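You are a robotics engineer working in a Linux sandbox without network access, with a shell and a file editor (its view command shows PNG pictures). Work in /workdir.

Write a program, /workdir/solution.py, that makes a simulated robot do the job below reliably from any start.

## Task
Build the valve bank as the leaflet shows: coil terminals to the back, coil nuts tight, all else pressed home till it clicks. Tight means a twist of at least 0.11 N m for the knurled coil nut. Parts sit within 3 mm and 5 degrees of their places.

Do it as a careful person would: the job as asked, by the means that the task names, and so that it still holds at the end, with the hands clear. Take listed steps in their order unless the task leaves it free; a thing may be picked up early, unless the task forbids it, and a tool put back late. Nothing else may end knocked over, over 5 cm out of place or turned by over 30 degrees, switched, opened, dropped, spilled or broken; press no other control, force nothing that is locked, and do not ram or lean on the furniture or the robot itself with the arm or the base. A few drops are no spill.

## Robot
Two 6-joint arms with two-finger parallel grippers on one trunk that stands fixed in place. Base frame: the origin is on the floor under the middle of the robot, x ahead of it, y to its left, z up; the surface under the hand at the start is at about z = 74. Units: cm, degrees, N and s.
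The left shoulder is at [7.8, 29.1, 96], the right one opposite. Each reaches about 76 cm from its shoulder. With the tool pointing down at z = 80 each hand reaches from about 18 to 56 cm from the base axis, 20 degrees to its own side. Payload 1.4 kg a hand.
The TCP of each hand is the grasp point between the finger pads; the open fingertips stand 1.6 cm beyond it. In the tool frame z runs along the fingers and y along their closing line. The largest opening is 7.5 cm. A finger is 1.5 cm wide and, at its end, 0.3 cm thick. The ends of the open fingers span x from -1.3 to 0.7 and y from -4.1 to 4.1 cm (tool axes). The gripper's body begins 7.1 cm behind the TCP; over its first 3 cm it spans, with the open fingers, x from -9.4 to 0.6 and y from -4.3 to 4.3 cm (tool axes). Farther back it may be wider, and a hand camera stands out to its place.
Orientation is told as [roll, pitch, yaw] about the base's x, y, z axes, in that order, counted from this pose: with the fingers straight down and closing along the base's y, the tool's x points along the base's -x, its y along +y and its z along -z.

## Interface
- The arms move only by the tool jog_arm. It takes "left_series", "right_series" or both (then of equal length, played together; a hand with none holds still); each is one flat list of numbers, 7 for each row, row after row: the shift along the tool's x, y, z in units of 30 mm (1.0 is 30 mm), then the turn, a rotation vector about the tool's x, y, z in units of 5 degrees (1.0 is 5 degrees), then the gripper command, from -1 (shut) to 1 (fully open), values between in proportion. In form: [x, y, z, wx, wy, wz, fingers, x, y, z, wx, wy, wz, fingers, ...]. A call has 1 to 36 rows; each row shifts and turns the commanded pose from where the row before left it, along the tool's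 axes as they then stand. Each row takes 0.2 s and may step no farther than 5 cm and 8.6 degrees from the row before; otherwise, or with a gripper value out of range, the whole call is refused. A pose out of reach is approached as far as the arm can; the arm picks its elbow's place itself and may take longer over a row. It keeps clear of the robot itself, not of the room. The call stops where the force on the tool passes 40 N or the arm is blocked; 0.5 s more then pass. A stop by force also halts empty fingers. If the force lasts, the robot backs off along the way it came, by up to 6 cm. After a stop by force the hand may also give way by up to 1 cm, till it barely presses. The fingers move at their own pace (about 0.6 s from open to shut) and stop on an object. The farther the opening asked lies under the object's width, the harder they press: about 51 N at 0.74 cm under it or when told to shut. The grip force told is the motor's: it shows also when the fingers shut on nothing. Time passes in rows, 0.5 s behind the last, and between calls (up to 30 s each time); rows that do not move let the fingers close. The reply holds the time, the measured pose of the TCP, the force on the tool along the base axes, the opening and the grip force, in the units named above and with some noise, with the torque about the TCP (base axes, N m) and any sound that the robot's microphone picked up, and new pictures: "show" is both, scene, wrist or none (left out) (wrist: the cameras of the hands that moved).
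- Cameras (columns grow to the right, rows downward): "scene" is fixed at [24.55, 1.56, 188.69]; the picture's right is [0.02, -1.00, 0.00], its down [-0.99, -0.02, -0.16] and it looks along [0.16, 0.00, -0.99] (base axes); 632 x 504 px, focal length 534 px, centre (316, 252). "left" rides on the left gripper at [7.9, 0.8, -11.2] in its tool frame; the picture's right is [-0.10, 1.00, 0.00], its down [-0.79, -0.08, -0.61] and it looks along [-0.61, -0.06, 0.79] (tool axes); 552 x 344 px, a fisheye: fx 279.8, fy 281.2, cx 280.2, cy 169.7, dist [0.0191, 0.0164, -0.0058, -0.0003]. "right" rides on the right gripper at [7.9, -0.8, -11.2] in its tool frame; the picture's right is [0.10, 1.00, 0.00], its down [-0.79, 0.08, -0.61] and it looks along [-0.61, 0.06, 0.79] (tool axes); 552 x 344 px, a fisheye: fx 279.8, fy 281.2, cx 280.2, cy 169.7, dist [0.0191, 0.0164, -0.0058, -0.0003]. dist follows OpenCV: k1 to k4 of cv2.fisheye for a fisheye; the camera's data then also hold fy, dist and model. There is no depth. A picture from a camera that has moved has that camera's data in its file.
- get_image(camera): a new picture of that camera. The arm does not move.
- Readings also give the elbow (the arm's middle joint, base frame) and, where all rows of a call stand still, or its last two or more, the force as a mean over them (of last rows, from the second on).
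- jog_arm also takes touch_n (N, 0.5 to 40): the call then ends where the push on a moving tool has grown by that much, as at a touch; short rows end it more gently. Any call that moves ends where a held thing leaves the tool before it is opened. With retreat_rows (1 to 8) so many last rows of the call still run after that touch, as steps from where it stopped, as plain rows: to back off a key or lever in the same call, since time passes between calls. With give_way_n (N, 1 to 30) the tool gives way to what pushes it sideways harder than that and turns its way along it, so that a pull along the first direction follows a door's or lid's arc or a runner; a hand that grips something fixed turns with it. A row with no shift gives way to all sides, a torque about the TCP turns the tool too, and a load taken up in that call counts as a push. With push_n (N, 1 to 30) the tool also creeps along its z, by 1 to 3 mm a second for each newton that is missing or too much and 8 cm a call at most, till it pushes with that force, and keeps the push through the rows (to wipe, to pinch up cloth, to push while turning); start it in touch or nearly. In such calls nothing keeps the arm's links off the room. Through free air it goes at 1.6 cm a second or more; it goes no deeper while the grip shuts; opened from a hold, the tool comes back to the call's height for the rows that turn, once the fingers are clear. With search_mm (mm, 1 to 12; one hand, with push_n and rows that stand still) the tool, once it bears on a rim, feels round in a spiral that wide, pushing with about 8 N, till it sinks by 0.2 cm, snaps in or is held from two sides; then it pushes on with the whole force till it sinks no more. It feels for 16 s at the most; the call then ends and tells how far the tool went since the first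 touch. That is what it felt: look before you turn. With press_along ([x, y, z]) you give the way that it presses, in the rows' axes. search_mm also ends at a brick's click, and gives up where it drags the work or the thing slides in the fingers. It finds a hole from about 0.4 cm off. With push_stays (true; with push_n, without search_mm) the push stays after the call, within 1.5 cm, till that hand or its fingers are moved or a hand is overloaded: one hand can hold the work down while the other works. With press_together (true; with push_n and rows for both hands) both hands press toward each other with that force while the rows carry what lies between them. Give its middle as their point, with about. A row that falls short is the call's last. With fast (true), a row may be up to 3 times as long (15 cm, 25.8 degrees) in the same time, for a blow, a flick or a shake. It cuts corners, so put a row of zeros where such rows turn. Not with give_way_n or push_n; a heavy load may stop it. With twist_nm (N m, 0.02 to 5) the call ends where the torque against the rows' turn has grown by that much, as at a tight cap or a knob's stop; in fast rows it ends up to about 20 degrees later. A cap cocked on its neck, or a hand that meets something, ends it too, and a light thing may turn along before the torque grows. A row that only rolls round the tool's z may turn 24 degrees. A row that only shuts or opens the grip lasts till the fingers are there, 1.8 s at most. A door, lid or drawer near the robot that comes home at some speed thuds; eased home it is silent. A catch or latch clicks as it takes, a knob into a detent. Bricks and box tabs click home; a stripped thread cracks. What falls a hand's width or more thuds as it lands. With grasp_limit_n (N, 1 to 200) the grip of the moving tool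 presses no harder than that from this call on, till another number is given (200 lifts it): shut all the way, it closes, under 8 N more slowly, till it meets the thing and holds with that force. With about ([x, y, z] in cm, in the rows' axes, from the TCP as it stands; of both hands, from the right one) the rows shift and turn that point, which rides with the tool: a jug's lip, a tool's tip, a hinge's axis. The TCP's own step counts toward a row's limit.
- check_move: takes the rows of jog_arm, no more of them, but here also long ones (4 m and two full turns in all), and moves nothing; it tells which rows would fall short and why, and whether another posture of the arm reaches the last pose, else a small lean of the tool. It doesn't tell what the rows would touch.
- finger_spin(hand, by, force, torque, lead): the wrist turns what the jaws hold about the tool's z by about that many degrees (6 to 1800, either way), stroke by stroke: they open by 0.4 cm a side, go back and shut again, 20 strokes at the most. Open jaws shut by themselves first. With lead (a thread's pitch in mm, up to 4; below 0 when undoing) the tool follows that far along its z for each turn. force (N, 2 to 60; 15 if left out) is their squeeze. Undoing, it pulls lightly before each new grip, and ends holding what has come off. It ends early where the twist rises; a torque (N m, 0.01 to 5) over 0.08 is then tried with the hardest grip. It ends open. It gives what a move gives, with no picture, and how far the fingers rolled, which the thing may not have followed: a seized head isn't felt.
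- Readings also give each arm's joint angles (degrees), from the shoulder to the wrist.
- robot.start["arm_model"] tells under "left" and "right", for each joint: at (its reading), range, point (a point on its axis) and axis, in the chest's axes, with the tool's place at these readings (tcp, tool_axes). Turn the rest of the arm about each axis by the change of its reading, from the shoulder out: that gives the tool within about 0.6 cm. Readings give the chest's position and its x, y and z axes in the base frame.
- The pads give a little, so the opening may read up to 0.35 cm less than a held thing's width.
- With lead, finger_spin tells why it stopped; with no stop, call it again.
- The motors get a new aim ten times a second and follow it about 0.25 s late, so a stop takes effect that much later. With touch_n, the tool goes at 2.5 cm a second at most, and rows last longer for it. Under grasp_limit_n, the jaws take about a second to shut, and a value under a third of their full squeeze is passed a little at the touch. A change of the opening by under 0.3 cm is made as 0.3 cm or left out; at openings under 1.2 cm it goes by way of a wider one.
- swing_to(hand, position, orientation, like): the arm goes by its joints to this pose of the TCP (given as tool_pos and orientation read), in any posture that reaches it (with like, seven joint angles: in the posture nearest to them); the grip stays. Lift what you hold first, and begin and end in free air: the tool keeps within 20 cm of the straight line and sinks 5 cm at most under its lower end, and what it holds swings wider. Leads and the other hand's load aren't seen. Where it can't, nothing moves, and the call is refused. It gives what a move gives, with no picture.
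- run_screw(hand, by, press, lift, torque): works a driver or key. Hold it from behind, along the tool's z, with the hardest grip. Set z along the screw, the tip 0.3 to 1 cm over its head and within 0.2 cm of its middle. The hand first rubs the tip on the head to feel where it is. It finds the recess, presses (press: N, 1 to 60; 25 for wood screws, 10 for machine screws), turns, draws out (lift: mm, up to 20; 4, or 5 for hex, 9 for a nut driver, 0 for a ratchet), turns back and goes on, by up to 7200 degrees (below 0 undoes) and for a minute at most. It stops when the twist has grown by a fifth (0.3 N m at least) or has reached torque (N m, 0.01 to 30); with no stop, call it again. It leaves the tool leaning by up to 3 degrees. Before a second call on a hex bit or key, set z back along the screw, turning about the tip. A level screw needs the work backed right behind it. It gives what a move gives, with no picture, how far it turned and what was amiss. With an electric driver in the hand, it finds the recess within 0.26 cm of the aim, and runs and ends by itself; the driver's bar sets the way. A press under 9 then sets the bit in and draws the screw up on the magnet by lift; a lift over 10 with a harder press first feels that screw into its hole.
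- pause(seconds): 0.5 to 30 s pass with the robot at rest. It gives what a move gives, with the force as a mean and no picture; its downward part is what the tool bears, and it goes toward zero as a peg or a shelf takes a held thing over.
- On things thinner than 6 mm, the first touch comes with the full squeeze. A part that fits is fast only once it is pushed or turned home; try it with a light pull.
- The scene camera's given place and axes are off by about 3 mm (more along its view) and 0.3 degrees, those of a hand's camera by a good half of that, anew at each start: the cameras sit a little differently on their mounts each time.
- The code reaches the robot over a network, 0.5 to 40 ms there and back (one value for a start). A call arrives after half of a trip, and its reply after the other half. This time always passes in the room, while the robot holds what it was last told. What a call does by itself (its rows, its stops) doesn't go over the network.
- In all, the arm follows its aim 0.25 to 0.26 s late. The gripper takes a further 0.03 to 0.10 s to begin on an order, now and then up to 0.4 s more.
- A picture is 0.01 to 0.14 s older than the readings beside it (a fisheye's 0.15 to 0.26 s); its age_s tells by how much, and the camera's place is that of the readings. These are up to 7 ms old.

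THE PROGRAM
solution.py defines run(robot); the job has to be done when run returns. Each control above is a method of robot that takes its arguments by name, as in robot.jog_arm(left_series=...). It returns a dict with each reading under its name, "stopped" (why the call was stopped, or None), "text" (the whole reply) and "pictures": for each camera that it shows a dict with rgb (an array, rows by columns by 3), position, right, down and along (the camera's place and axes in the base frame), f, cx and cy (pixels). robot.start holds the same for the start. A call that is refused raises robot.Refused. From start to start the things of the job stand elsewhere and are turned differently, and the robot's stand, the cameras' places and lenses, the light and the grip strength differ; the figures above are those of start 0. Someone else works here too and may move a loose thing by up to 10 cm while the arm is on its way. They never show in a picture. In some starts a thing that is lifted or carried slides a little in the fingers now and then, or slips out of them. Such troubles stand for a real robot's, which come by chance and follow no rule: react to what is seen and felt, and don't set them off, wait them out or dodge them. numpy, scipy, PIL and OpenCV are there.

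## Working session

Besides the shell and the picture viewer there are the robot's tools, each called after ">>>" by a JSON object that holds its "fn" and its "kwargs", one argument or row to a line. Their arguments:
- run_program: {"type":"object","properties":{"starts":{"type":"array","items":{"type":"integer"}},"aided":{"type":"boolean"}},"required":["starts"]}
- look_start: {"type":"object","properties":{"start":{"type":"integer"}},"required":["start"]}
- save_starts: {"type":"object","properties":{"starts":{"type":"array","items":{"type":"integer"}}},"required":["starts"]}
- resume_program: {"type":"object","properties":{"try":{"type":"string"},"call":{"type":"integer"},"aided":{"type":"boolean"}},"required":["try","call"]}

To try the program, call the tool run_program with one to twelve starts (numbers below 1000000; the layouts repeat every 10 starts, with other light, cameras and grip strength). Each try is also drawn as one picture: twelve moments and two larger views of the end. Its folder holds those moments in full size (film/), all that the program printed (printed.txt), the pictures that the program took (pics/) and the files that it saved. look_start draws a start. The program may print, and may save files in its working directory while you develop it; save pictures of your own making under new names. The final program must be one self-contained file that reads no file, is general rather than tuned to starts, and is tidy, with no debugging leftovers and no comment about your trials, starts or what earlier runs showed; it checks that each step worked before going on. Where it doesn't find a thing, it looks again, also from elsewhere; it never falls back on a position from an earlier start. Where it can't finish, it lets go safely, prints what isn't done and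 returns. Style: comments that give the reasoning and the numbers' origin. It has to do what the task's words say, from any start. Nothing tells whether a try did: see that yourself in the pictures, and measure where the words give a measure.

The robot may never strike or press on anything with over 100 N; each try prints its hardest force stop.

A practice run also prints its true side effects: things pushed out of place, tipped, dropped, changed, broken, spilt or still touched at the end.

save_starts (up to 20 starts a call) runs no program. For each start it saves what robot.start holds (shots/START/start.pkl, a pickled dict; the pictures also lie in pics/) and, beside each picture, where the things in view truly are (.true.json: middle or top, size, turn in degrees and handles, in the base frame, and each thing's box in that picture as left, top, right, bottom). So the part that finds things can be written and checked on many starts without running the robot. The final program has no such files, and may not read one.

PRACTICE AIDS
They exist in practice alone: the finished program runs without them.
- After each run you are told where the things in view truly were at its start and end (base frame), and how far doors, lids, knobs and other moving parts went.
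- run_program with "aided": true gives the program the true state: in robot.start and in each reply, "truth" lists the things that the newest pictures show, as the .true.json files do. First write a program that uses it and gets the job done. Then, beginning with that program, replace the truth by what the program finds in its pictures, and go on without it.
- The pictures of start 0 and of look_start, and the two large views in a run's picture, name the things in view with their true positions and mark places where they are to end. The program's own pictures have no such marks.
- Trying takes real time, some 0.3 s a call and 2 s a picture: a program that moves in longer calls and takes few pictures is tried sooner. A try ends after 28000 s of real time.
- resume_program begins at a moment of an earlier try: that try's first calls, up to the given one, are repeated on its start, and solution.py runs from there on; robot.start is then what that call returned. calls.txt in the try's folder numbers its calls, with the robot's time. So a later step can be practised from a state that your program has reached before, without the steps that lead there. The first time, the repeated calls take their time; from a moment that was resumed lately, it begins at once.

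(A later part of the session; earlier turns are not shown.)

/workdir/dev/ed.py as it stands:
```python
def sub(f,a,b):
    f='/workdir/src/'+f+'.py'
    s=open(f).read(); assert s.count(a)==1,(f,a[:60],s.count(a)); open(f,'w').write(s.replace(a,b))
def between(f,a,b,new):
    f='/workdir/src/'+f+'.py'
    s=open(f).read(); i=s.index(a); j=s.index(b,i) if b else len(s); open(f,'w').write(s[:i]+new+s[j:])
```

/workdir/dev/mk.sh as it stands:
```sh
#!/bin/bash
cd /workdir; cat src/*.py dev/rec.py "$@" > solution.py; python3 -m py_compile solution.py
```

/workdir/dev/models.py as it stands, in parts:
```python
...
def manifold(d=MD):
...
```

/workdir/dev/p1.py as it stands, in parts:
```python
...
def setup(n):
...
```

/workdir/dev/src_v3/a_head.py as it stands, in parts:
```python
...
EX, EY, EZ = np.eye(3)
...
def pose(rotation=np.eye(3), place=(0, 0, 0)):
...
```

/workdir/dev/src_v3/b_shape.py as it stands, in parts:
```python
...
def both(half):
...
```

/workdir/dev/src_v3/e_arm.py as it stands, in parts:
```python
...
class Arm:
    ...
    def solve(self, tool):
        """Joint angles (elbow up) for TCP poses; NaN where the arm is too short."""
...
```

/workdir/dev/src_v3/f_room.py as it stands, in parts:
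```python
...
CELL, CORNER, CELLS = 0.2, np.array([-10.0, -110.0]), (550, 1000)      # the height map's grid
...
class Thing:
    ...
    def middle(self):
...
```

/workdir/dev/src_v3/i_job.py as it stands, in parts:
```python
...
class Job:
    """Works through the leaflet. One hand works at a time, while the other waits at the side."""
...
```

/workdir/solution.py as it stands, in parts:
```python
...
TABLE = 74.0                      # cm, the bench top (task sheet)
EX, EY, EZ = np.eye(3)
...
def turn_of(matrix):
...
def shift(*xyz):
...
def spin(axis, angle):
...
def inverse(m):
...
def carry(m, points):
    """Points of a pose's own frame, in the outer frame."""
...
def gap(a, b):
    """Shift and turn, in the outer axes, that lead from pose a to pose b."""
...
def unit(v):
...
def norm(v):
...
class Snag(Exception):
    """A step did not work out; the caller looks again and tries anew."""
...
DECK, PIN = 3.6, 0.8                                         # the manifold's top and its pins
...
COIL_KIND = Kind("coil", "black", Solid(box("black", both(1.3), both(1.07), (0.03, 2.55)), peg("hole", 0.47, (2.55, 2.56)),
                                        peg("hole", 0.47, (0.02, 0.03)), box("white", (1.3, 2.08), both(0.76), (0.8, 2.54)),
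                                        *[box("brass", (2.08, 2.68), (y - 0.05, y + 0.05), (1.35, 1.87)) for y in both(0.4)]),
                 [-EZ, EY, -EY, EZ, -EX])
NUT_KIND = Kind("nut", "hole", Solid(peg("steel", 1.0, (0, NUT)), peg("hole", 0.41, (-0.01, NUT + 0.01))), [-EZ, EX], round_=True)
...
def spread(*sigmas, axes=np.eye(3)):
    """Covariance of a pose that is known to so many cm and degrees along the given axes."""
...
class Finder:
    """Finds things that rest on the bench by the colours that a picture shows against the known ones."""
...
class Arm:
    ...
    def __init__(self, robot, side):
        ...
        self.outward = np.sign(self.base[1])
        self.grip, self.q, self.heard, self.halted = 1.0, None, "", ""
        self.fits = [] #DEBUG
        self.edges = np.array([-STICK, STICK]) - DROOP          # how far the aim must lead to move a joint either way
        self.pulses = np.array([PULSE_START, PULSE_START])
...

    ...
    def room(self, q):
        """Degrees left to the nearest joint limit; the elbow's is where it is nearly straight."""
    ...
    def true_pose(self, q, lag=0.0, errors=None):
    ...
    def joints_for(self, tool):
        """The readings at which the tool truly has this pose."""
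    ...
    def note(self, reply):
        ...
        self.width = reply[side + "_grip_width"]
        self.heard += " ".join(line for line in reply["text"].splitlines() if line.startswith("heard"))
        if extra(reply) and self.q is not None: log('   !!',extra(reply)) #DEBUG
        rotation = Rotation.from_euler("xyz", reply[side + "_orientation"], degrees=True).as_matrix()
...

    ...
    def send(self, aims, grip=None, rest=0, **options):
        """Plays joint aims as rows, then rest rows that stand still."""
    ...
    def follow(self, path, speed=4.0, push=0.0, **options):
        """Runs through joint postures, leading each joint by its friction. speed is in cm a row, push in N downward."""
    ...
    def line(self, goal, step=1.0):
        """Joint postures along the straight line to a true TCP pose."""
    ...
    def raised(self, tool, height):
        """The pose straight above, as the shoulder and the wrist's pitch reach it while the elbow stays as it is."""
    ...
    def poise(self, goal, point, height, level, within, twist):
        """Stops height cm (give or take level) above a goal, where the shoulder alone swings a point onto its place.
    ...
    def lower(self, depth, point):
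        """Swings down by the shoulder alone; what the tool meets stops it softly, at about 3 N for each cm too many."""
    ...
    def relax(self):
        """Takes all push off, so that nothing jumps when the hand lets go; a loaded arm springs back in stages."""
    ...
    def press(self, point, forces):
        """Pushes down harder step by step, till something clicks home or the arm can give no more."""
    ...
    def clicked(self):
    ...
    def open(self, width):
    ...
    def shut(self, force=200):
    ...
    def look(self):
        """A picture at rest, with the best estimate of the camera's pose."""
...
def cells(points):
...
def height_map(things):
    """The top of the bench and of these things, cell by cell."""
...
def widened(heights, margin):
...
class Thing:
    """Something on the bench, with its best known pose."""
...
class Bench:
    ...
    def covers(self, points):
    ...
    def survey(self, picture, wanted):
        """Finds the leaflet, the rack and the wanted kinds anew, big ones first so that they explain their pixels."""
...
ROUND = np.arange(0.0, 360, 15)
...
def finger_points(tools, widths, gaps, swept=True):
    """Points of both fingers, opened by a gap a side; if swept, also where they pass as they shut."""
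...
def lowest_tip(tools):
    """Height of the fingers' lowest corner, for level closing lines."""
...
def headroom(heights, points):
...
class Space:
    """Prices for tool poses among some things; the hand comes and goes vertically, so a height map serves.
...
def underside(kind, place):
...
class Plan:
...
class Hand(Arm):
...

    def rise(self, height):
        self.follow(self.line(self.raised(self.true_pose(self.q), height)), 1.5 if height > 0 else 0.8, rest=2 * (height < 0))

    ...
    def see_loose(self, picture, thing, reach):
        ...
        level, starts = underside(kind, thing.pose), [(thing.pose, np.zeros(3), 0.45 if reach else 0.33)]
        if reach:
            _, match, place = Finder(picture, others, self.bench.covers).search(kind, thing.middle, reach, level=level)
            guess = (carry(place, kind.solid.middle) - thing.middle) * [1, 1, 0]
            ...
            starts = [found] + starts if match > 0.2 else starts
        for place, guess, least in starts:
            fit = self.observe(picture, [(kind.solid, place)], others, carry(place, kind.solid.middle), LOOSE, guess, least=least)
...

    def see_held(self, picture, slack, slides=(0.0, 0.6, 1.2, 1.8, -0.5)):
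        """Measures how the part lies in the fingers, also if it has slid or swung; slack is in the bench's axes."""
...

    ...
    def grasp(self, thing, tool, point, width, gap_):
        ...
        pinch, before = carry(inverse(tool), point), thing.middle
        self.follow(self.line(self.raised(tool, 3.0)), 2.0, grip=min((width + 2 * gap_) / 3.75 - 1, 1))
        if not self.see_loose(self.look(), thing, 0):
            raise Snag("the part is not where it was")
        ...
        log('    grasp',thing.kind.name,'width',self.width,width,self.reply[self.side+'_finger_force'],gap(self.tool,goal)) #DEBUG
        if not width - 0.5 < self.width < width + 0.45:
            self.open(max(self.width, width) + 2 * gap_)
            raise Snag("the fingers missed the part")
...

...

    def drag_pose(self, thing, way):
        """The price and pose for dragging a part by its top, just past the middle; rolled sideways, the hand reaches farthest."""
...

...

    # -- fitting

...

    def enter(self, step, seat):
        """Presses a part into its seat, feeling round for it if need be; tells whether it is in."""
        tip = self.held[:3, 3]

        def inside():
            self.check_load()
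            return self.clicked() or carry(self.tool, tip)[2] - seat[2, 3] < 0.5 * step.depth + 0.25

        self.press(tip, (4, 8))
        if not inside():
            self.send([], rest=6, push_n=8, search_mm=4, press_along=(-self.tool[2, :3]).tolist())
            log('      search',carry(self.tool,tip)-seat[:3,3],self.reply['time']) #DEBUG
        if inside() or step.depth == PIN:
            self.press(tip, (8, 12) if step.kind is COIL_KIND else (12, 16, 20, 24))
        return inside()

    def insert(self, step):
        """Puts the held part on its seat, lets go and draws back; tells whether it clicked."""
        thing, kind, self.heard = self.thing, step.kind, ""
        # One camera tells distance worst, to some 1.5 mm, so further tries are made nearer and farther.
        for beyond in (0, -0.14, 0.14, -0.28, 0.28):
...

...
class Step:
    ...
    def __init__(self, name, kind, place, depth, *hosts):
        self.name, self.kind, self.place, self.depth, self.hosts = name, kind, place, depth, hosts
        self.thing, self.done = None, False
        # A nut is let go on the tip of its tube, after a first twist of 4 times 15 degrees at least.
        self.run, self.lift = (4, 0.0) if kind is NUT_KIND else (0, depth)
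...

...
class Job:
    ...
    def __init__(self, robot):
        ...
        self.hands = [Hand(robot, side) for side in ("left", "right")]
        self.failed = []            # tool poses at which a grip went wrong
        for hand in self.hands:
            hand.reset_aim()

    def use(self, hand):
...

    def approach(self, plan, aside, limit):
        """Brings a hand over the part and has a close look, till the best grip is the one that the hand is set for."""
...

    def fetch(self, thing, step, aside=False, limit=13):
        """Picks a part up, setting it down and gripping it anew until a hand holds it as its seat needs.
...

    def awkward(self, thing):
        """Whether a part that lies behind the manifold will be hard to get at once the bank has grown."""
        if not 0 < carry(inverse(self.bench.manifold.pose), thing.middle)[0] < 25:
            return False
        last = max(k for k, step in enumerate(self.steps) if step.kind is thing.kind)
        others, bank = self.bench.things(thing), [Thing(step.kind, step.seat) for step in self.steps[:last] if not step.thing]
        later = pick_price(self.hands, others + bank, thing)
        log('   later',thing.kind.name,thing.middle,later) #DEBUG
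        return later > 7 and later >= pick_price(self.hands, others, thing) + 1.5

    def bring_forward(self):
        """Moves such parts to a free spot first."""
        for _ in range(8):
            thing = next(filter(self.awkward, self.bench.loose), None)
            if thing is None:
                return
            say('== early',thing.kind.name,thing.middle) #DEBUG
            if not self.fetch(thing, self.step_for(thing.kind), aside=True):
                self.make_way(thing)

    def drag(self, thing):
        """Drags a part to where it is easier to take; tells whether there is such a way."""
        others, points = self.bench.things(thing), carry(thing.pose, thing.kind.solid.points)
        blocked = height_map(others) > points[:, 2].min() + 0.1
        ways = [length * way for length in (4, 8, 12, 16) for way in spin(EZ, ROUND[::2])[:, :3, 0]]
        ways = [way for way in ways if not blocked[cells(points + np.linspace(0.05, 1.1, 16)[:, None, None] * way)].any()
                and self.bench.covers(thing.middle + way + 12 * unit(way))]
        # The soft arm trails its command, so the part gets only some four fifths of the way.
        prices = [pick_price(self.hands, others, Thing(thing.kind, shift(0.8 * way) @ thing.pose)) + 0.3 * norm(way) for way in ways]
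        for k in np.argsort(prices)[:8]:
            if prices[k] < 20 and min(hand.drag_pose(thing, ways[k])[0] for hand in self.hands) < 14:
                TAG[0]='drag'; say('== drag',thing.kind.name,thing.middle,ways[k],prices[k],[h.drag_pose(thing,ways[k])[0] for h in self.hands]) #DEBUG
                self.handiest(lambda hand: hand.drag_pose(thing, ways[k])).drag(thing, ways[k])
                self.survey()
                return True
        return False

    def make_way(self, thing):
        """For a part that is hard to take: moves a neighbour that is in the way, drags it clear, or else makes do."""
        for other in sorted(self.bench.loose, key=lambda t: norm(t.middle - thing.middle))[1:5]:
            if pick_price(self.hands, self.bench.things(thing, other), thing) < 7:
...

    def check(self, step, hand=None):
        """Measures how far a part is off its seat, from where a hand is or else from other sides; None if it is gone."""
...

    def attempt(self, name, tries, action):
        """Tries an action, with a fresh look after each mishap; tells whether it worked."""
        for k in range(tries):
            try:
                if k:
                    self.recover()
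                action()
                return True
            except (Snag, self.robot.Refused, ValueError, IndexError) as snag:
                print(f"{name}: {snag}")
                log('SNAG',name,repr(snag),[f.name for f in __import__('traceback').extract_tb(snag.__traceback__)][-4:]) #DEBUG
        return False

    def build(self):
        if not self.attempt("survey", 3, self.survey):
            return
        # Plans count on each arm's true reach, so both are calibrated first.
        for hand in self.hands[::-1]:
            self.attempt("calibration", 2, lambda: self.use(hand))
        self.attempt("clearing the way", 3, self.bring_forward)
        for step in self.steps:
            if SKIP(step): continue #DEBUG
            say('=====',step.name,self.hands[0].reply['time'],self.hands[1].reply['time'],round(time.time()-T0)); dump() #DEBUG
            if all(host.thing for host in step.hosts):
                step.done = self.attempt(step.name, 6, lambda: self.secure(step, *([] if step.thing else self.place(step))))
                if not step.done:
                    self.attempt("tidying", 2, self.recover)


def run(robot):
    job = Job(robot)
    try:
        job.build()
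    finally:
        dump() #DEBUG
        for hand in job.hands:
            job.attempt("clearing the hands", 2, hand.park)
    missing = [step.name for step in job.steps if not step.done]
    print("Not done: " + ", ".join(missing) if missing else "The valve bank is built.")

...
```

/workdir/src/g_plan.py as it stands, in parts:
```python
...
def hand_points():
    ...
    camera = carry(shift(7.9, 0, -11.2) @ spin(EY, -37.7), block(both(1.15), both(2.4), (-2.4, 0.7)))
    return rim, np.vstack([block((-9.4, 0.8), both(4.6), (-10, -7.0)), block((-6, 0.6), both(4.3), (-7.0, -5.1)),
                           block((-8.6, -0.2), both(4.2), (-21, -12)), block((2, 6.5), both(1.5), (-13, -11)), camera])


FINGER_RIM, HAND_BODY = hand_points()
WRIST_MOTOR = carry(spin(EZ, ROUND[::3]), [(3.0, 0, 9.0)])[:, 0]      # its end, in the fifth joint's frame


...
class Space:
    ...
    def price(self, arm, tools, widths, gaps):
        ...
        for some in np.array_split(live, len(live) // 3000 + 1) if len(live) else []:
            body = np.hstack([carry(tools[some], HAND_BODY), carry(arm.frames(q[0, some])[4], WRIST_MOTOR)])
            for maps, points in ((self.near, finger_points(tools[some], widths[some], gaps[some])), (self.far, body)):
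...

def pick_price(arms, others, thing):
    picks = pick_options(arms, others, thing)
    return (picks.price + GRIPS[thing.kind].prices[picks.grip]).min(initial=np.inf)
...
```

```bash
cd /workdir; cat > /tmp/e1.py <<'EOF'
from ed import *
between('h_hand','        if reach:\n            _, match, place','        for place, guess, least in starts:','''        place = Finder(picture, others, self.bench.covers).identify(kind, thing.middle, reach, level) if reach else None
        if place is not None:
            guess = (carry(place, kind.solid.middle) - thing.middle) * [1, 1, 0]
            log('      find',kind.name,guess,np.argmax(-kind.downs@place[2,:3])) #DEBUG
            # A part that lies about where it was thought serves as a landmark for the arm.
            found = (shift(-guess) @ place, guess, 0.38) if norm(guess) < 1.2 else (place, guess * 1e-6, 0.38)
            # Seen from low down, colours may mislead; then the outline is sought where the part was.
            starts.insert(0, found)
''')
sub('h_hand','''        if not width - 0.5 < self.width < width + 0.45:
''','''        # The pads give 0.15 cm at most; the next size of any part is a fifth more or less.
        if not width - 0.3 < self.width < 1.15 * width:
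''')
sub('h_hand','''        self.follow(self.line(self.raised(tool, 3.0)), 2.0, grip=min((width + 2 * gap_) / 3.75 - 1, 1))
''','''        self.open(width + 2 * gap_)
        self.follow(self.line(self.raised(tool, 3.0)), 2.0)
''')
sub('h_hand','''    def rise(self, height):
''','''    def hover(self, tool, height, opening):
        """Goes so high above a tool pose, or as much higher as the opened fingers need to be clear of everything."""
        points = finger_points(shift(0, 0, height) @ tool, np.array([opening]), 0.0)[0]
        short = -headroom(widened(height_map(self.bench.things()), 0.8) + 0.5, points)
        self.travel(self.raised(tool, height + max(short, 0)), opening)

    def rise(self, height):
''')
between('h_hand','    def drag_pose(','    # -- fitting','''    def rake_pose(self, space, thing, way):
        """The price and pose for raking a part along a way with the shut fingertips; rolled sideways, the hand reaches farthest."""
        heights, level = height_map([thing]), underside(thing.kind, thing.pose)
        back = thing.middle - np.outer(np.arange(0, 6, 0.1), unit(way))
        edge = back[np.argmax(heights[cells(back)] == TABLE)]
        spots = [np.r_[edge[:2], level + 0.15] - behind * unit(way) for behind in (-0.3, 0.5, 1.1)]
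        tools = np.vstack([tip_poses(spot, roll) for spot in spots for roll in (0, 90, -90)]).reshape(-1, 4, 4)
        # Leaning fingers first come to rest on the part, and sink to the bench as it gives way.
        lift = np.maximum(-headroom(widened(heights, 0.2), finger_points(tools, np.zeros(len(tools)), 0.0)), 0)
        starts, hook = shift(np.outer(lift, EZ)) @ tools, np.median(heights[heights > TABLE]) - level - lift
        path = np.array([starts] + [shift(share * way) @ tools for share in (0.25, 0.5, 0.75, 1)])
        # Fingers that lean across the way would push the part aside; with under 0.4 cm of hook they may slip over it.
        prices = self.prices(space, path, 0.0, 0.0).max(axis=0) + 8 * np.abs(tools[:, :3, 2] @ np.cross(unit(way), EZ))
        prices += np.where(hook > -0.4, 6 * np.clip(1 - hook / 0.4, 0, 1), np.inf)
        self.hook=hook[prices.argmin()] #DEBUG
        return prices.min(), starts[prices.argmin()]

    def rake(self, thing, goal, way):
        """Slides a part along a way, from a pose behind it, with the shut fingertips bearing down by 3 N."""
        before = thing.middle
        self.hover(goal, 3.0, 1.5)
        self.see_loose(self.look(), thing, 0)
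        goal = shift(thing.middle - before) @ goal
        self.shut()
        self.poise(goal, FINGERTIP, 1.3, 0.6, 0.2, 10)
        self.lower(self.tool[2, 3] - goal[2, 3] + 0.9, FINGERTIP)
        log('    drag',way,gap(goal,self.tool),self.reply[self.side+'_ft_force']) #DEBUG
        start = self.true_pose(self.q)
        sink = lowest_tip(start) - underside(thing.kind, thing.pose)
        path = [shift(share * way - min(3 * share, 1) * sink * EZ) @ start for share in np.linspace(0.1, 1, 10)]
        path = self.joints_for(np.array(path))
        if self.room(path).min() < -3:
            raise Snag("out of reach")
        self.follow(path, 0.6, push=2, rest=2)
        log('    dragged',gap(goal,self.tool),self.reply[self.side+'_ft_force'],self.halted) #DEBUG
        self.relax()
        self.rise(3.0)

''')
between('h_hand','    def enter(self','    def insert(','''    def enter(self, step, seat):
        """Presses a part into its seat, feeling round for it if need be; tells whether it is in."""
        def inside():
            self.check_load()
            return self.clicked() or step.depth - (self.tool @ self.held - seat)[2, 3] > np.clip(step.depth / 2 - 0.25, 0, 0.7)

        tip = self.held[:3, 3]
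        self.press(tip, (4, 8))
        if not inside():
            self.send([], rest=6, push_n=8, search_mm=4, press_along=(-self.tool[2, :3]).tolist())
            log('      search',carry(self.tool,tip)-seat[:3,3],self.reply['time']) #DEBUG
        if inside() or step.depth == PIN:
            self.press(tip, (8, 12) if step.kind is COIL_KIND else (12, 16, 20, 24))
        if inside() and not self.clicked():
            # The part may have slid up the fingers rather than into its seat.
            self.relax()
            self.see_held(self.look(), spread(0.05, 0.05, 0.2, 2, 2, 2), (0.0, -0.5, -1.0))
        return inside()

''')
sub('e_arm','''        self.heard += " ".join(line for line in reply["text"].splitlines() if line.startswith("heard"))
''','''        sounds = " ".join(line for line in reply["text"].splitlines() if line.startswith("heard"))
        self.heard += sounds
        self.pops += [reply[side + "_tool_pos"]] * ("pop" in sounds)
''')
sub('e_arm','''        self.grip, self.q, self.heard, self.halted = 1.0, None, "", ""
''','''        self.grip, self.q, self.heard, self.halted = 1.0, None, "", ""
        self.pops = []                                          # where the hand was when a push fit came out
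''')
# job
sub('i_job','''        self.thing, self.done = None, False
''','''        self.thing, self.done, self.tries = None, False, 0
''')
sub('i_job','''        self.failed = []            # tool poses at which a grip went wrong
''','''        self.failed = []            # tool poses at which a grip went wrong
        self.cleared = []           # spots from which a part was to be moved early
        self.unsure = False         # whether a mishap calls for a new look at everything
''')
between('i_job','    def approach(','    def fetch(','''    def confirm(self, thing):
        """Looks at a part from where the camera sees it best; if it is not there, it was moved or was a glint or a shadow."""
        hand = self.use(min(self.hands, key=lambda h: norm(h.base - thing.middle)))
        TAG[0]='confirm '+thing.kind.name #DEBUG
        if not any(hand.sight(hand.view(thing.middle, 10, yaw, 15), thing) for yaw in (0, 30)):
            self.bench.mirages.append(thing)
            raise Snag("the part is not where it was")

    def approach(self, plan, aside, limit):
        """Brings a hand over the part and has a close look, till the best grip is the one that the hand is set for."""
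        thing, hand = plan.thing, None

        def favour(picks):
            price = sum(4.0 * (norm(picks.tool[:, :3, 3] - tool[:3, 3]) < 3) * (norm(turn_of(inverse(tool) @ picks.tool)) < 25)
                        for tool in self.failed)
            if hand is None:
                return price
            return price + 1.5 * (picks.arm != self.hands.index(hand)) + np.minimum(norm(turn_of(inverse(hand.tool) @ picks.tool)) / 20, 2)

        for _ in range(5):
            choice = plan.choose(favour, aside, limit)
            if choice is None:
                return None
            picks, best, _ = choice
            tool = picks.tool[best]
            say('   pick',thing.kind.name,'LR'[picks.arm[best]],thing.middle,'lean',np.degrees(np.arcsin(-tool[2,0])),'yaw',np.degrees(np.arctan2(-tool[0,1],tool[1,1])),'w',plan.grips.widths[picks.grip[best]],'$',picks.price[best],plan.total,choice[2],picks.skewed[best],quiet=True) #DEBUG
            if hand is self.hands[picks.arm[best]] and norm(turn_of(inverse(hand.tool) @ tool)) < 20:
                return choice
            hand = self.use(self.hands[picks.arm[best]])
            self.failed.append(tool)
            hand.hover(tool, 4.5, 7.5)
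            TAG[0]='pick '+thing.kind.name #DEBUG
            if hand.sight(hand.look(), thing):
                self.failed.pop()
            else:
                self.confirm(thing)
                hand = None
        raise Snag("the looks at the part do not agree")

''')
between('i_job','    def awkward(','    def check(','''    def awkward(self, thing):
        """Whether a part has fallen on the bank, or lies behind it where it will be hard to get at once that has grown."""
        x, y, z = carry(inverse(self.bench.manifold.pose), thing.middle)
        if sum(norm(thing.middle - spot) < 1.5 for spot in self.cleared) > 2 or not -5 < x < 25:
            return False
        if x < 5:
            return z > DECK
        last = max(k for k, step in enumerate(self.steps) if step.kind is thing.kind)
        others, bank = self.bench.things(thing), [Thing(step.kind, step.seat) for step in self.steps[:last] if not step.thing]
        later = pick_price(self.hands, others + bank, thing)
        log('   later',thing.kind.name,thing.middle,later) #DEBUG
        return later > 7 and later >= pick_price(self.hands, others, thing) + 1.5

    def bring_forward(self):
        """Moves such parts to a free spot first."""
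        while thing := next(filter(self.awkward, self.bench.loose), None):
            say('== early',thing.kind.name,thing.middle) #DEBUG
            self.cleared.append(thing.middle)
            if not self.fetch(thing, self.step_for(thing.kind), aside=True):
                self.make_way(thing)

    def best_rake(self, thing, others):
        """The cheapest way to rake a part to where a hand can take it: the price of both, the hand, its pose and the way."""
        points, best = carry(thing.pose, thing.kind.solid.points), (np.inf, None, None, None)
        level, heights, fits = points[:, 2].min(), height_map(others), []
        for length, ahead in itertools.product((5, 9, 13), spin(EZ, ROUND[::2])[:, :3, 0]):
            # The soft arm trails its command, so the part gets only some four fifths of the way.
            way, end = length * ahead, (0.8 * length - 0.5) * ahead
            swath = heights[cells(points + np.linspace(0.05, 1.1, 16)[:, None, None] * way)]
            # Only a part that lies against something already may brush it; it has to end on the bare bench.
            if swath.max() < level + 0.1 or level > TABLE + 1 and (swath > level + 0.1).mean() < 0.1:
                place = shift(end + (TABLE - level) * EZ) @ thing.pose
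                if heights[cells(points + end)].max() < TABLE + 0.1 and self.bench.covers(thing.middle + way + 12 * ahead):
                    fits.append((pick_price(self.hands, others, Thing(thing.kind, place)) + 0.3 * length, way))
        space = Space(others, level)
        for price, way in sorted(fits, key=lambda fit: fit[0]):
            for hand in self.hands if price < min(best[0], 20) else []:
                more, tool = hand.rake_pose(space, thing, way)
                best = (price + more, hand, tool, way) if price + more < best[0] else best
        return best

    def make_way(self, thing):
        """For a part that is hard to take: moves a neighbour that is in the way, rakes it clear, or else makes do."""
        self.confirm(thing)
        price, hand, tool, way = self.best_rake(thing, self.bench.things(thing))
        bold = pick_price(self.hands, self.bench.things(thing), thing)
        say('== hard',thing.kind.name,thing.middle,price,bold,way) #DEBUG
        for other in sorted(self.bench.loose, key=lambda t: norm(t.middle - thing.middle))[1:4]:
            without = self.bench.things(thing, other)
            eased = min(pick_price(self.hands, without, thing), self.best_rake(thing, without)[0])
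            if eased + 4 <= min(price, bold) and norm(other.middle - thing.middle) < 15:
                say('== blocker',other.kind.name,other.middle,eased) #DEBUG
                if self.fetch(other, self.step_for(other.kind), aside=True):
                    return
        if price < bold + 8:
            TAG[0]='drag'; say('== drag',thing.kind.name,thing.middle,way,'lean',np.degrees(np.arccos(-tool[2,2])),tool[:3,:3].ravel()) #DEBUG
            self.use(hand).rake(thing, tool, way)
            self.survey()
        elif not self.fetch(thing, self.step_for(thing.kind), aside=True, limit=99):
            raise Snag("no hand can take it")

    # -- building

    def place(self, step):
        """Fetches a step's part and puts it on its seat; gives the hand and whether it clicked."""
        for _ in range(5):
            if not self.at_hand(step.kind):
                self.survey()
            if not self.at_hand(step.kind):
                self.hunt(step.kind)
            self.bring_forward()
            things = sorted(self.at_hand(step.kind), key=lambda t: norm(t.middle - step.seat[:3, 3])
                            + 30 * sum(norm(t.middle - tool[:3, 3]) < 3 for tool in self.failed))
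            for thing in things:
                hand = self.fetch(thing, step)
                if hand:
                    TAG[0]='insert '+step.name #DEBUG
                    return hand, hand.insert(step)
            if things:
                self.make_way(things[0])
        raise Snag("no hand can take it")

''')
between('i_job','    def attempt(','def run(','''    def attempt(self, name, tries, action):
        """Tries an action, with a fresh look after each mishap; tells whether it worked."""
        for _ in range(tries):
            try:
                if self.unsure:
                    self.recover()
                self.unsure = True
                action()
                self.unsure = False
                return True
            except (Snag, self.robot.Refused, ValueError, IndexError) as snag:
                print(f"{name}: {snag}")
                log('SNAG',name,repr(snag),[f.name for f in __import__('traceback').extract_tb(snag.__traceback__)][-4:]) #DEBUG
        return False

    def next_step(self):
        """The first step that is left. One that has failed 8 times waits till the end, and gets 4 more tries then."""
        for hand in self.hands:
            # A pop tells that something near the hand has been levered out, so all that is pressed home again.
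            for spot, step in itertools.product(hand.pops, self.steps):
                step.done &= step.kind in (COIL_KIND, NUT_KIND) or norm((step.seat[:3, 3] - spot)[:2]) > 6
            hand.pops = []
        left = [step for step in self.steps if not step.done and step.tries < 12 and all(host.done for host in step.hosts)]
        return min(left, key=lambda step: step.tries // 8, default=None)

    def build(self):
        if not self.attempt("survey", 3, self.survey):
            return
        # Plans count on each arm's true reach, so both are calibrated first.
        for hand in self.hands[::-1]:
            self.attempt("calibration", 2, lambda: self.use(hand))
        while step := self.next_step():
            if SKIP(step): step.tries=99; continue #DEBUG
            if not step.tries: say('=====',step.name,self.hands[0].reply['time'],self.hands[1].reply['time'],round(time.time()-T0)); dump() #DEBUG
            step.tries += 1
            step.done = self.attempt(step.name, 1, lambda: self.secure(step, *([] if step.thing else self.place(step))))


''')
sub('h_hand','''    def see_held(self''','''    def sight(self, picture, thing):
        """As see_loose within 2 cm, with the manifold as a landmark if it is near."""
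        if norm(thing.middle - self.bench.manifold.middle) < 25:
            self.see_bank(picture)
        return self.see_loose(picture, thing, 2.0)

    def see_held(self''')
EOF
PYTHONPATH=dev python3 /tmp/e1.py && dev/mk.sh && python3 dev/undef.py solution.py; python3 --version; cat dev/lib.py | head -40
```

```text
undefined set()
unknown self attrs {'STEP'}
unused set()
Python 3.13.15
import pickle,sys,os,glob
def load(*names):
    g={'extra':lambda r:[]}
    for n in names or sorted(glob.glob('/workdir/src/*.py')): exec(compile(open(n if '/' in n else f'/workdir/src/{n}.py').read(),n,'exec'),g)
    return g
class Fake:
    def __init__(s,n=0): s.start=pickle.load(open(f'/workdir/shots/{n}/start.pkl','rb'))
```

```bash
cd /workdir; PYTHONPATH=dev python3 - <<'EOF'
from ed import *
sub('i_job','''        while thing := next(filter(self.awkward, self.bench.loose), None):
''','''        while len(self.cleared) < 30 and (thing := next(filter(self.awkward, self.bench.loose), None)):
''')
EOF
cat > dev/p3.py <<'EOF'
from p1 import *
for n in map(int,sys.argv[1:]):
    arms,B,steps=setup(n); J=Job.__new__(Job); J.hands,J.bench,J.steps,J.cleared=arms,B,steps,[]
    print('== layout',n,B.manifold.pose[:2,3])
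    for t in B.loose:
        aw=J.awkward(t); now=pick_price(arms,B.things(t),t)
        if now>9:
            t0=time.time()
            def show(others):
                p,h,tool,way=J.best_rake(t,others)
                if h is None: return 'none'
                m=h.rake_pose(Space(others,TABLE),t,way)[0]
                return f"{p:.1f} ({m:.1f}) {h.side} lean {np.degrees(np.arccos(-tool[2,2])):.0f} roll {tool[2,1]:.1f} way {way[:2]} hook {h.hook:.2f} q3 {h.solve(tool)[2]:.0f}"
            print('  ',t.kind.name,t.middle,'awkward',aw,'now',round(now,1),show(B.things(t)),round(time.time()-t0,1))
            for o in sorted(B.loose,key=lambda o:norm(o.middle-t.middle))[1:4]:
                if norm(o.middle-t.middle)<15: print('       without',o.kind.name,o.middle,round(pick_price(arms,B.things(t,o),t),1),show(B.things(t,o)))
EOF
cd dev; time python3 p3.py 0 1 2 3 4 5 6 7 8 9
```

```text
== layout 0 [48.1 -2.4]
   yellow valve [62.5  1.5 75.1] awkward True now inf 15.3 (8.9) left lean 35 roll 0.0 way [-4.5  7.8] hook 0.15 q3 40 2.2
       without coil [64.2 10.6 75.3] inf 15.3 (8.9) left lean 35 roll 0.0 way [-4.5  7.8] hook 0.15 q3 40
   orange valve [71.9 32.2 75.1] awkward False now 28.5 14.4 (7.9) left lean 45 roll 0.0 way [-11.3   6.5] hook 0.48 q3 47 4.2
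       without coil [60.4 26.7 75.3] 28.5 14.4 (7.9) left lean 45 roll 0.0 way [-11.3   6.5] hook 0.48 q3 47
   coil [64.2 10.6 75.3] awkward True now 9.1 3.5 (1.2) left lean 25 roll -0.4 way [-5.  0.] hook 0.49 q3 46 3.0
       without yellow valve [62.5  1.5 75.1] 9.1 3.5 (1.2) left lean 25 roll -0.4 way [-5.  0.] hook 0.49 q3 46
== layout 1 [53.  -1.8]
   yellow valve [65.9 15.  75.1] awkward False now 10.9 11.7 (6.8) left lean 40 roll 0.0 way [-4.5  7.8] hook 0.15 q3 53 3.3
   plate [66.7 -2.6 74.9] awkward True now inf none 1.9
       without nut [67.2 -9.1 74.6] inf none
   nipple [ 71.8 -35.8  74.8] awkward True now inf 15.4 (9.6) right lean 45 roll 0.0 way [-4.5  7.8] hook 0.88 q3 39 4.8
       without silencer [ 68.7 -25.2  74.9] inf 15.4 (9.6) right lean 45 roll 0.0 way [-4.5  7.8] hook 0.88 q3 39
   nut [67.2 -9.1 74.6] awkward False now 9.8 17.3 (7.3) right lean 30 roll 0.5 way [ 2.5 -4.3] hook 0.25 q3 53 3.7
       without plate [66.7 -2.6 74.9] 9.8 17.3 (7.3) right lean 30 roll 0.5 way [ 2.5 -4.3] hook 0.25 q3 53
== layout 2 [48.1 -7.4]
   stopper [ 62.1 -41.8  74.6] awkward False now 9.9 9.9 (2.8) right lean 20 roll 0.3 way [0. 9.] hook 0.42 q3 62 3.5
   stopper [ 58.5 -26.8  74.6] awkward True now inf none 0.2
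       without gauge [ 56.2 -27.9  75.5] 2.6 2.9 (0.1) right lean 20 roll 0.3 way [-4.3 -2.5] hook 1.15 q3 62
       without silencer [ 61.1 -21.   74.9] inf none
       without nut [ 56.6 -13.   74.6] inf none
== layout 3 [48.3 -1.4]
   silencer [ 51.7 -20.3  75.3] awkward False now 10.5 none 0.2
       without stopper [ 65.  -18.3  74.6] 10.5 none
   stopper [ 65.  -18.3  74.6] awkward False now 12.0 5.3 (0.8) right lean 25 roll 0.4 way [-5.  0.] hook 1.12 q3 54 3.9
       without nut [63.  -9.8 74.6] 12.0 5.3 (0.8) right lean 25 roll 0.4 way [-5.  0.] hook 1.12 q3 54
       without nipple [ 71.4 -27.   74.8] 12.0 5.3 (0.8) right lean 25 roll 0.4 way [-5.  0.] hook 1.12 q3 54
       without silencer [ 51.7 -20.3  75.3] 12.0 5.3 (0.8) right lean 25 roll 0.4 way [-5.  0.] hook 1.12 q3 54
== layout 4 [48.3 -7.4]
   silencer [61.7 -4.  74.9] awkward True now inf 9.2 (5.2) right lean 25 roll -0.4 way [-2.5 -4.3] hook 0.59 q3 43 4.4
   nut [ 69.8 -46.1  74.6] awkward False now 12.2 11.2 (6.6) right lean 45 roll 0.0 way [-9.  0.] hook 0.52 q3 39 5.6
       without stopper [ 67.5 -34.9  74.6] 12.2 11.2 (6.6) right lean 45 roll 0.0 way [-9.  0.] hook 0.52 q3 39
       without stopper [ 60.9 -53.4  74.6] 12.2 11.2 (6.6) right lean 45 roll 0.0 way [-9.  0.] hook 0.52 q3 39
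       without nut [ 62.8 -34.4  74.6] 12.2 11.2 (6.6) right lean 45 roll 0.0 way [-9.  0.] hook 0.52 q3 39
   stopper [ 67.5 -34.9  74.6] awkward False now 10.5 15.3 (2.7) right lean 40 roll 0.0 way [-4.3 -2.5] hook 0.87 q3 52 5.1
       without nut [ 62.8 -34.4  74.6] 10.5 11.9 (4.1) right lean 35 roll 0.0 way [-11.3   6.5] hook 0.36 q3 42
       without nut [ 69.8 -46.1  74.6] 10.5 15.3 (2.7) right lean 40 roll 0.0 way [-4.3 -2.5] hook 0.87 q3 52
== layout 5 [49.  -7.7]
== layout 6 [ 49. -17.]
   coil [65.8  6.2 75.3] awkward True now inf 8.8 (4.1) left lean 50 roll 0.0 way [-11.3   6.5] hook 0.49 q3 52 4.1
       without yellow valve [63.6 -4.  75.1] inf 8.8 (4.1) left lean 50 roll 0.0 way [-11.3   6.5] hook 0.49 q3 52
   stopper [ 63.7 -54.8  74.6] awkward False now 15.2 15.5 (4.5) right lean 40 roll 0.0 way [-2.5  4.3] hook 0.41 q3 46 4.2
== layout 7 [ 48.  -16.9]
   orange valve [75.3 24.8 75.1] awkward False now inf 18.8 (10.4) left lean 50 roll 0.0 way [-9.  0.] hook 0.15 q3 37 3.1
       without coil [66.2 18.8 75.3] inf 18.8 (10.4) left lean 50 roll 0.0 way [-9.  0.] hook 0.15 q3 37
       without yellow valve [72.5 10.4 75.1] inf 18.8 (10.4) left lean 50 roll 0.0 way [-9.  0.] hook 0.15 q3 37
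   stopper [ 69.  -57.4  74.6] awkward True now inf none 4.7
   stopper [ 63.7 -41.2  74.6] awkward False now 10.1 11.6 (0.3) right lean 20 roll 0.3 way [-4.3  2.5] hook 0.59 q3 55 3.7
       without nut [ 57.1 -36.   74.6] 10.1 7.6 (1.3) right lean 20 roll 0.3 way [-7.8  4.5] hook 1.14 q3 52
       without silencer [ 58.9 -29.2  74.9] 10.1 9.8 (3.1) right lean 20 roll -0.3 way [-6.5 11.3] hook 0.59 q3 45
== layout 8 [ 48.2 -17.3]
   plate [68.3  6.7 74.9] awkward True now inf 29.9 (13.9) left lean 45 roll 0.0 way [-11.3  -6.5] hook 0.15 q3 38 2.5
       without coil [61.2 11.5 75.3] inf 29.9 (13.9) left lean 45 roll 0.0 way [-11.3  -6.5] hook 0.15 q3 38
       without coil [57.4  6.8 75.3] inf 29.2 (13.2) left lean 45 roll 0.0 way [-11.3  -6.5] hook 0.15 q3 38
       without blue valve [63.6 20.4 75.1] inf 29.9 (13.9) left lean 45 roll 0.0 way [-11.3  -6.5] hook 0.15 q3 38
   nut [ 70.3 -55.9  74.6] awkward True now inf none 4.6
       without stopper [ 63.3 -55.7  74.6] inf none
== layout 9 [ 49.2 -17.1]
   plate [72.5 26.3 74.9] awkward True now inf none 2.4
   silencer [ 42.6 -33.   74.9] awkward False now 16.1 8.8 (6.1) right lean 10 roll -0.2 way [-5.  0.] hook -0.07 q3 119 1.1
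       without stopper [ 41.8 -28.5  74.6] 16.1 4.4 (1.7) right lean 5 roll 0.0 way [-2.5  4.3] hook 0.45 q3 107
       without silencer [ 39.6 -38.2  74.9] 16.1 5.2 (1.2) right lean 25 roll 0.0 way [-0. -9.] hook 0.45 q3 107
       without nut [ 34.9 -32.9  74.6] 16.1 8.8 (6.1) right lean 10 roll -0.2 way [-5.  0.] hook -0.07 q3 119
   stopper [ 63.7 -35.6  74.6] awkward False now 10.1 5.3 (0.8) right lean 20 roll -0.3 way [-5.  0.] hook 1.14 q3 51 3.5
       without nut [ 61.7 -27.8  74.6] 10.1 5.3 (0.8) right lean 20 roll -0.3 way [-5.  0.] hook 1.14 q3 51
real	4m3.211s
user	6m29.537s
sys	0m27.646s
```

```bash
cd /workdir; cat > /tmp/e2.py <<'EOF'
from ed import *
between('h_hand','    def rake_pose(','    # -- fitting','''    def rake_pose(self, space, thing, way):
        """The price and pose for raking a part along a way with the shut fingertips, from behind it or else by its top."""
        heights, level, ahead = height_map([thing]), underside(thing.kind, thing.pose), unit(way)
        centre = np.r_[CORNER + CELL * np.array(ndimage.center_of_mass(heights - TABLE)), level + 0.15]
        back = centre - np.outer(np.arange(0, 6, 0.1), ahead)
        edge = back[np.argmax(heights[cells(back)] == TABLE)]
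        # Rolled sideways, the hand can lean more and so reaches farthest.
        tools = np.vstack([tip_poses(spot, roll) for spot in (centre - 0.4 * ahead, edge - 0.5 * ahead, edge - 1.1 * ahead)
                           for roll in (0, 60, -60, 90, -90)]).reshape(-1, 4, 4)
        # Leaning fingers first come to rest on the part's edge, and sink by 1 cm as it gives way.
        lift = np.maximum(-headroom(widened(heights, 0.2), finger_points(tools, np.zeros(len(tools)), 0.0)), 0)
        hook = np.median(heights[heights > TABLE]) - centre[2] - lift
        starts, sink = shift(np.outer(lift, EZ)) @ tools, np.outer(np.minimum(lift, 1.0) * (hook > 0.1), EZ)
        path = np.array([shift(share * way - sink * (share > 0)) @ starts for share in np.linspace(0, 1, 5)])
        # Fingers that lean across the way would push the part aside; with under 0.4 cm of hook they may slip over it.
        prices = self.prices(space, path, 0.0, 0.0).max(axis=0) + 8 * np.abs(tools[:, :3, 2] @ np.cross(ahead, EZ))
        prices += np.where(hook > -0.35, 6 * np.clip(1 - hook / 0.4, 0, 1), np.inf)
        self.hook=hook[prices.argmin()] #DEBUG
        return prices.min(), starts[prices.argmin()]

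    def rake(self, thing, goal, way):
        """Slides a part along a way under the shut fingertips, which bear down with 3 N."""
        before = thing.middle
        self.hover(goal, 3.0, 1.5)
        self.see_loose(self.look(), thing, 0)
        goal = shift(thing.middle - before) @ goal
        self.shut()
        self.poise(goal, FINGERTIP, 1.0, 0.5, 0.15, 10)
        self.lower(self.tool[2, 3] - goal[2, 3] + 0.9, FINGERTIP)
        log('    drag',way,gap(goal,self.tool),self.reply[self.side+'_ft_force']) #DEBUG
        self.follow(self.line(shift(way) @ self.true_pose(self.q)), 0.6, push=3, rest=2)
        log('    dragged',gap(goal,self.tool),self.reply[self.side+'_ft_force'],self.halted) #DEBUG
        self.relax()
        self.rise(3.0)

''')
sub('g_plan','''    return rim, np.vstack([block((-9.4, 0.8), both(4.6), (-10, -7.0)), block((-6, 0.6), both(4.3), (-7.0, -5.1)),
                           block((-8.6, -0.2), both(4.2), (-21, -12)), block((2, 6.5), both(1.5), (-13, -11)), camera])


FINGER_RIM, HAND_BODY = hand_points()
''','''    return rim, np.vstack([block((-9.4, 0.8), both(4.6), (-10, -7.0)), block((-6, 0.6), both(4.3), (-7.0, -5.1)),
                           block((-8.6, -0.2), both(4.2), (-21, -12)), block((2, 6.5), both(1.5), (-13, -11)), camera])


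FINGER_RIM, HAND_BODY = hand_points()
SHUT_BODY = HAND_BODY * np.where((HAND_BODY[:, 2:] > -7) * EY, 2.4 / 4.3, 1)     # with the fingers' roots drawn in
''')
sub('g_plan','''            body = np.hstack([carry(tools[some], HAND_BODY), carry(''','''            body = np.hstack([carry(tools[some], HAND_BODY if widths.any() else SHUT_BODY), carry(''')
sub('g_plan','''def pick_price(arms, others, thing):
    picks = pick_options(arms, others, thing)''','''def pick_price(arms, others, thing, skewed=False):
    picks = pick_options(arms, others, thing, skewed)''')
sub('i_job','''        bold = pick_price(self.hands, self.bench.things(thing), thing)''','''        bold = pick_price(self.hands, self.bench.things(thing), thing, True)''')
sub('i_job','''min(pick_price(self.hands, without, thing), self''','''min(pick_price(self.hands, without, thing, True), self''')
EOF
PYTHONPATH=dev python3 /tmp/e2.py; cat > dev/p3.py <<'EOF'
from p1 import *
for a in sys.argv[1:]:
    n,x,y=a.split(','); n=int(n)
    arms,B,steps=setup(n); J=Job.__new__(Job); J.hands,J.bench,J.steps,J.cleared=arms,B,steps,[]
    t=min(B.loose,key=lambda t:norm(t.middle[:2]-[float(x),float(y)]))
    t0=time.time()
    def show(others):
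        p,h,tool,way=J.best_rake(t,others)
        if h is None: return 'none'
        m=h.rake_pose(Space(others,TABLE),t,way)[0]
        return f"{p:.1f} ({m:.1f}) {h.side} lean {np.degrees(np.arccos(-tool[2,2])):.0f} roll {tool[2,1]:.1f} way {way[:2]} hook {h.hook:.2f} q3 {h.solve(tool)[2]:.0f}"
    pk=pick_options(arms,B.things(t),t,True)
    print('L',n,t.kind.name,t.middle,'pick',round(pick_price(arms,B.things(t),t,True),1),round(pk.price.min(initial=99),1),show(B.things(t)),round(time.time()-t0,1))
    if os.environ.get('B'):
      for o in sorted(B.loose,key=lambda o:norm(o.middle-t.middle))[1:4]:
        if norm(o.middle-t.middle)<15: print('       without',o.kind.name,o.middle,round(pick_price(arms,B.things(t,o),t,True),1),show(B.things(t,o)))
EOF
cd dev; export OMP_NUM_THREADS=1 OPENBLAS_NUM_THREADS=1; (python3 p3.py 0,62,1 0,72,32 1,67,-2 1,72,-36 4,62,-4 6,66,6 > /tmp/a.txt &  python3 p3.py 6,64,-55 7,75,25 7,69,-57 8,68,7 8,70,-56 9,72,26 > /tmp/b.txt; wait); cat /tmp/a.txt /tmp/b.txt
```

```text
L 0 yellow valve [62.5  1.5 75.1] pick 12.3 5.8 9.5 (3.0) left lean 35 roll 0.5 way [-4.5  7.8] hook 0.25 q3 49 2.7
L 0 orange valve [71.9 32.2 75.1] pick 12.9 7.0 8.0 (2.5) left lean 50 roll -0.8 way [-13.   0.] hook 0.64 q3 47 3.6
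L 1 plate [66.7 -2.6 74.9] pick inf 99.0 20.3 (9.6) left lean 40 roll 0.6 way [-4.5  7.8] hook -0.19 q3 43 2.1
L 1 nipple [ 71.8 -35.8  74.8] pick 7.6 6.4 10.1 (5.4) right lean 50 roll 0.7 way [-4.3  2.5] hook 0.10 q3 54 5.3
L 4 silencer [61.7 -4.  74.9] pick 6.2 5.0 7.2 (3.2) right lean 30 roll 0.5 way [-5.  0.] hook 0.31 q3 50 6.2
L 6 coil [65.8  6.2 75.3] pick 10.5 9.1 5.3 (0.2) left lean 45 roll 0.6 way [-4.5  7.8] hook 0.48 q3 57 3.5
L 6 stopper [ 63.7 -54.8  74.6] pick 12.5 5.7 15.9 (4.9) right lean 40 roll 0.0 way [-2.5  4.3] hook 0.71 q3 43 5.1
L 7 orange valve [75.3 24.8 75.1] pick 29.3 25.8 10.0 (1.6) left lean 50 roll 0.7 way [-11.3   6.5] hook 0.39 q3 44 2.6
L 7 stopper [ 69.  -57.4  74.6] pick inf 99.0 12.5 (6.3) right lean 45 roll 0.7 way [-7.8  4.5] hook -0.33 q3 55 5.0
L 8 plate [68.3  6.7 74.9] pick inf 99.0 24.3 (8.3) left lean 45 roll -0.6 way [-11.3  -6.5] hook -0.18 q3 52 2.4
L 8 nut [ 70.3 -55.9  74.6] pick inf 99.0 13.0 (6.3) right lean 50 roll 0.8 way [-7.8  4.5] hook 0.06 q3 51 4.8
L 9 plate [72.5 26.3 74.9] pick inf 99.0 none 2.4
```

```bash
cd /workdir/dev; cat > p4.py <<'EOF'
from p1 import *
np.set_printoptions(precision=1,suppress=True,linewidth=200)
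n,x,y=sys.argv[1].split(','); arms,B,steps=setup(int(n))
t=min(B.loose,key=lambda t:norm(t.middle[:2]-[float(x),float(y)])); others=B.things(t)
print(t.pose[:3,0],[(o.kind.name,o.middle[:2]) for o in others if norm(o.middle-t.middle)<22], B.fixed[1].kind.name,B.fixed[1].pose[:3,3])
heights=height_map(others); points=carry(t.pose,t.kind.solid.points); sp=Space(others,TABLE)
for length, ahead in itertools.product((5, 9, 13), spin(EZ, ROUND[::2])[:, :3, 0]):
    way,end=length*ahead,(0.8*length-0.5)*ahead
    sw=heights[cells(points + np.linspace(0.05, 1.1, 16)[:, None, None] * way)]
    if ahead[0]>0.1: continue
    r=[h.rake_pose(sp,t,way)+(h.hook,) for h in arms]
    print(way[:2],round((sw>TABLE+.1).mean(),3),B.covers(t.middle+way+12*ahead),round(pick_price(arms,others,Thing(t.kind,shift(end)@t.pose)),1),[(round(p,1),round(k,2)) for p,_,k in r if p<99])
EOF
export OMP_NUM_THREADS=1; python3 p4.py 9,72,26 > /tmp/a.txt & python3 p4.py 8,70,-56 > /tmp/b.txt; wait; cat /tmp/a.txt /tmp/b.txt | sed 's/np.float64//g; s/array//g'
```

```text
[0.2 1.  0. ] [] leaflet [ 71.  -22.1  74. ]
[0. 5.] 0.0 False inf [((5.6), (0.55))]
[-2.5  4.3] 0.0 True inf [((6.8), (0.39))]
[-4.3  2.5] 0.0 True inf [((0.5), (0.39))]
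[-5.  0.] 0.0 True inf [((0.5), (0.45))]
[-4.3 -2.5] 0.0 True inf [((1.7), (0.33))]
[-2.5 -4.3] 0.0 True inf [((5.9), (0.39))]
[-0. -5.] 0.0 True inf [((5.8), (0.54))]
[0. 9.] 0.0 False inf [((5.6), (0.55))]
[-4.5  7.8] 0.0 False inf [((6.8), (0.39))]
[-7.8  4.5] 0.0 True inf [((0.5), (0.39))]
[-9.  0.] 0.0 True inf [((0.5), (0.45))]
[-7.8 -4.5] 0.0 True inf [((2.6), (0.48))]
[-4.5 -7.8] 0.0 True inf [((5.9), (0.39))]
[-0. -9.] 0.0 True inf [((5.8), (0.55))]
[ 0. 13.] 0.0 False inf [((5.9), (0.55))]
[-6.5 11.3] 0.0 False inf [((6.8), (0.39))]
[-11.3   6.5] 0.0 True inf [((0.5), (0.39))]
[-13.   0.] 0.0 True inf [((1.0), (0.39))]
[-11.3  -6.5] 0.0 True inf [((4.7), (0.48))]
[ -6.5 -11.3] 0.0 True inf [((6.3), (0.39))]
[ -0. -13.] 0.0 True inf [((5.8), (0.55))]
[ 1.  0. -0.] [('rack', ([ 53.7, -49.6])), ('stopper', ([ 54.6, -63.4])), ('stopper', ([ 63.3, -55.7]))] leaflet [ 67.5 -21.7  74. ]
[0. 5.] 0.0 True inf [((11.0), (0.04))]
[-2.5  4.3] 0.0 True inf [((7.9), (0.06))]
[-4.3  2.5] 0.0 True 16.0 [((6.3), (0.06))]
[-5.  0.] 0.01 True inf [((6.3), (0.06))]
[-4.3 -2.5] 0.0 True inf [((8.9), (0.1))]
[-2.5 -4.3] 0.0 True inf [((11.1), (0.1))]
[-0. -5.] 0.0 True inf [((10.3), (0.08))]
[0. 9.] 0.0 True 12.2 [((11.0), (0.04))]
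[-4.5  7.8] 0.0 True 3.6 [((8.4), (0.06))]
[-7.8  4.5] 0.0 True 3.9 [((6.3), (0.06))]
[-9.  0.] 0.11 True 7.1 [((12.5), (-0.21))]
[-7.8 -4.5] 0.0 True 9.1 [((8.9), (0.1))]
[-4.5 -7.8] 0.0 True inf [((11.0), (0.1))]
[-0. -9.] 0.0 False inf [((12.7), (0.08))]
[ 0. 13.] 0.077 True inf [((11.8), (-0.21))]
[-6.5 11.3] 0.0 True 2.9 [((9.3), (0.06))]
[-11.3   6.5] 0.052 True 2.0 [((7.5), (0.1))]
[-13.   0.] 0.256 True 3.7 []
[-11.3  -6.5] 0.0 True 3.3 [((8.9), (0.1))]
[ -6.5 -11.3] 0.0 False inf [((11.0), (0.1))]
[ -0. -13.] 0.0 False inf []
```

>>> {"fn": "look_start", "kwargs": {
  "start": 9
}}

```text
time: 0.0
left_tool_pos: [27.02, 45.66, 96.6]
left_orientation: [0.3, 0.6, 0.8]
left_ft_force: [0.9, 0.4, 0.4]
left_ft_torque: [-0.04, 0.02, 0.01]
left_grip_width: 7.51
left_finger_force: 0.1
left_joint angles: [-31.4, 6.2, 0.0, 101.3, 72.8, 90.6, -30.6]
left_elbow: [10.1, 32.51, 122.2]
right_tool_pos: [25.47, -46.91, 101.66]
right_orientation: [-0.4, 0.5, -0.9]
right_ft_force: [0.4, -0.9, 0.1]
right_ft_torque: [0.0, -0.02, -0.02]
right_grip_width: 7.51
right_finger_force: 0.1
right_joint angles: [-35.1, 5.1, 0.0, 91.0, 84.1, 90.6, -34.2]
right_elbow: [9.59, -32.5, 122.31]
chest position: [-0.01, 0.01, 96.01]
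chest axes: [[1.0, 0.0, 0.0], [0.0, 1.0, 0.0], [0.0, 0.0, 1.0]]
pictures: runs/023_start9/pics/000_scene.png, runs/023_start9/pics/000_right.png, runs/023_start9/pics/000_left.png
```

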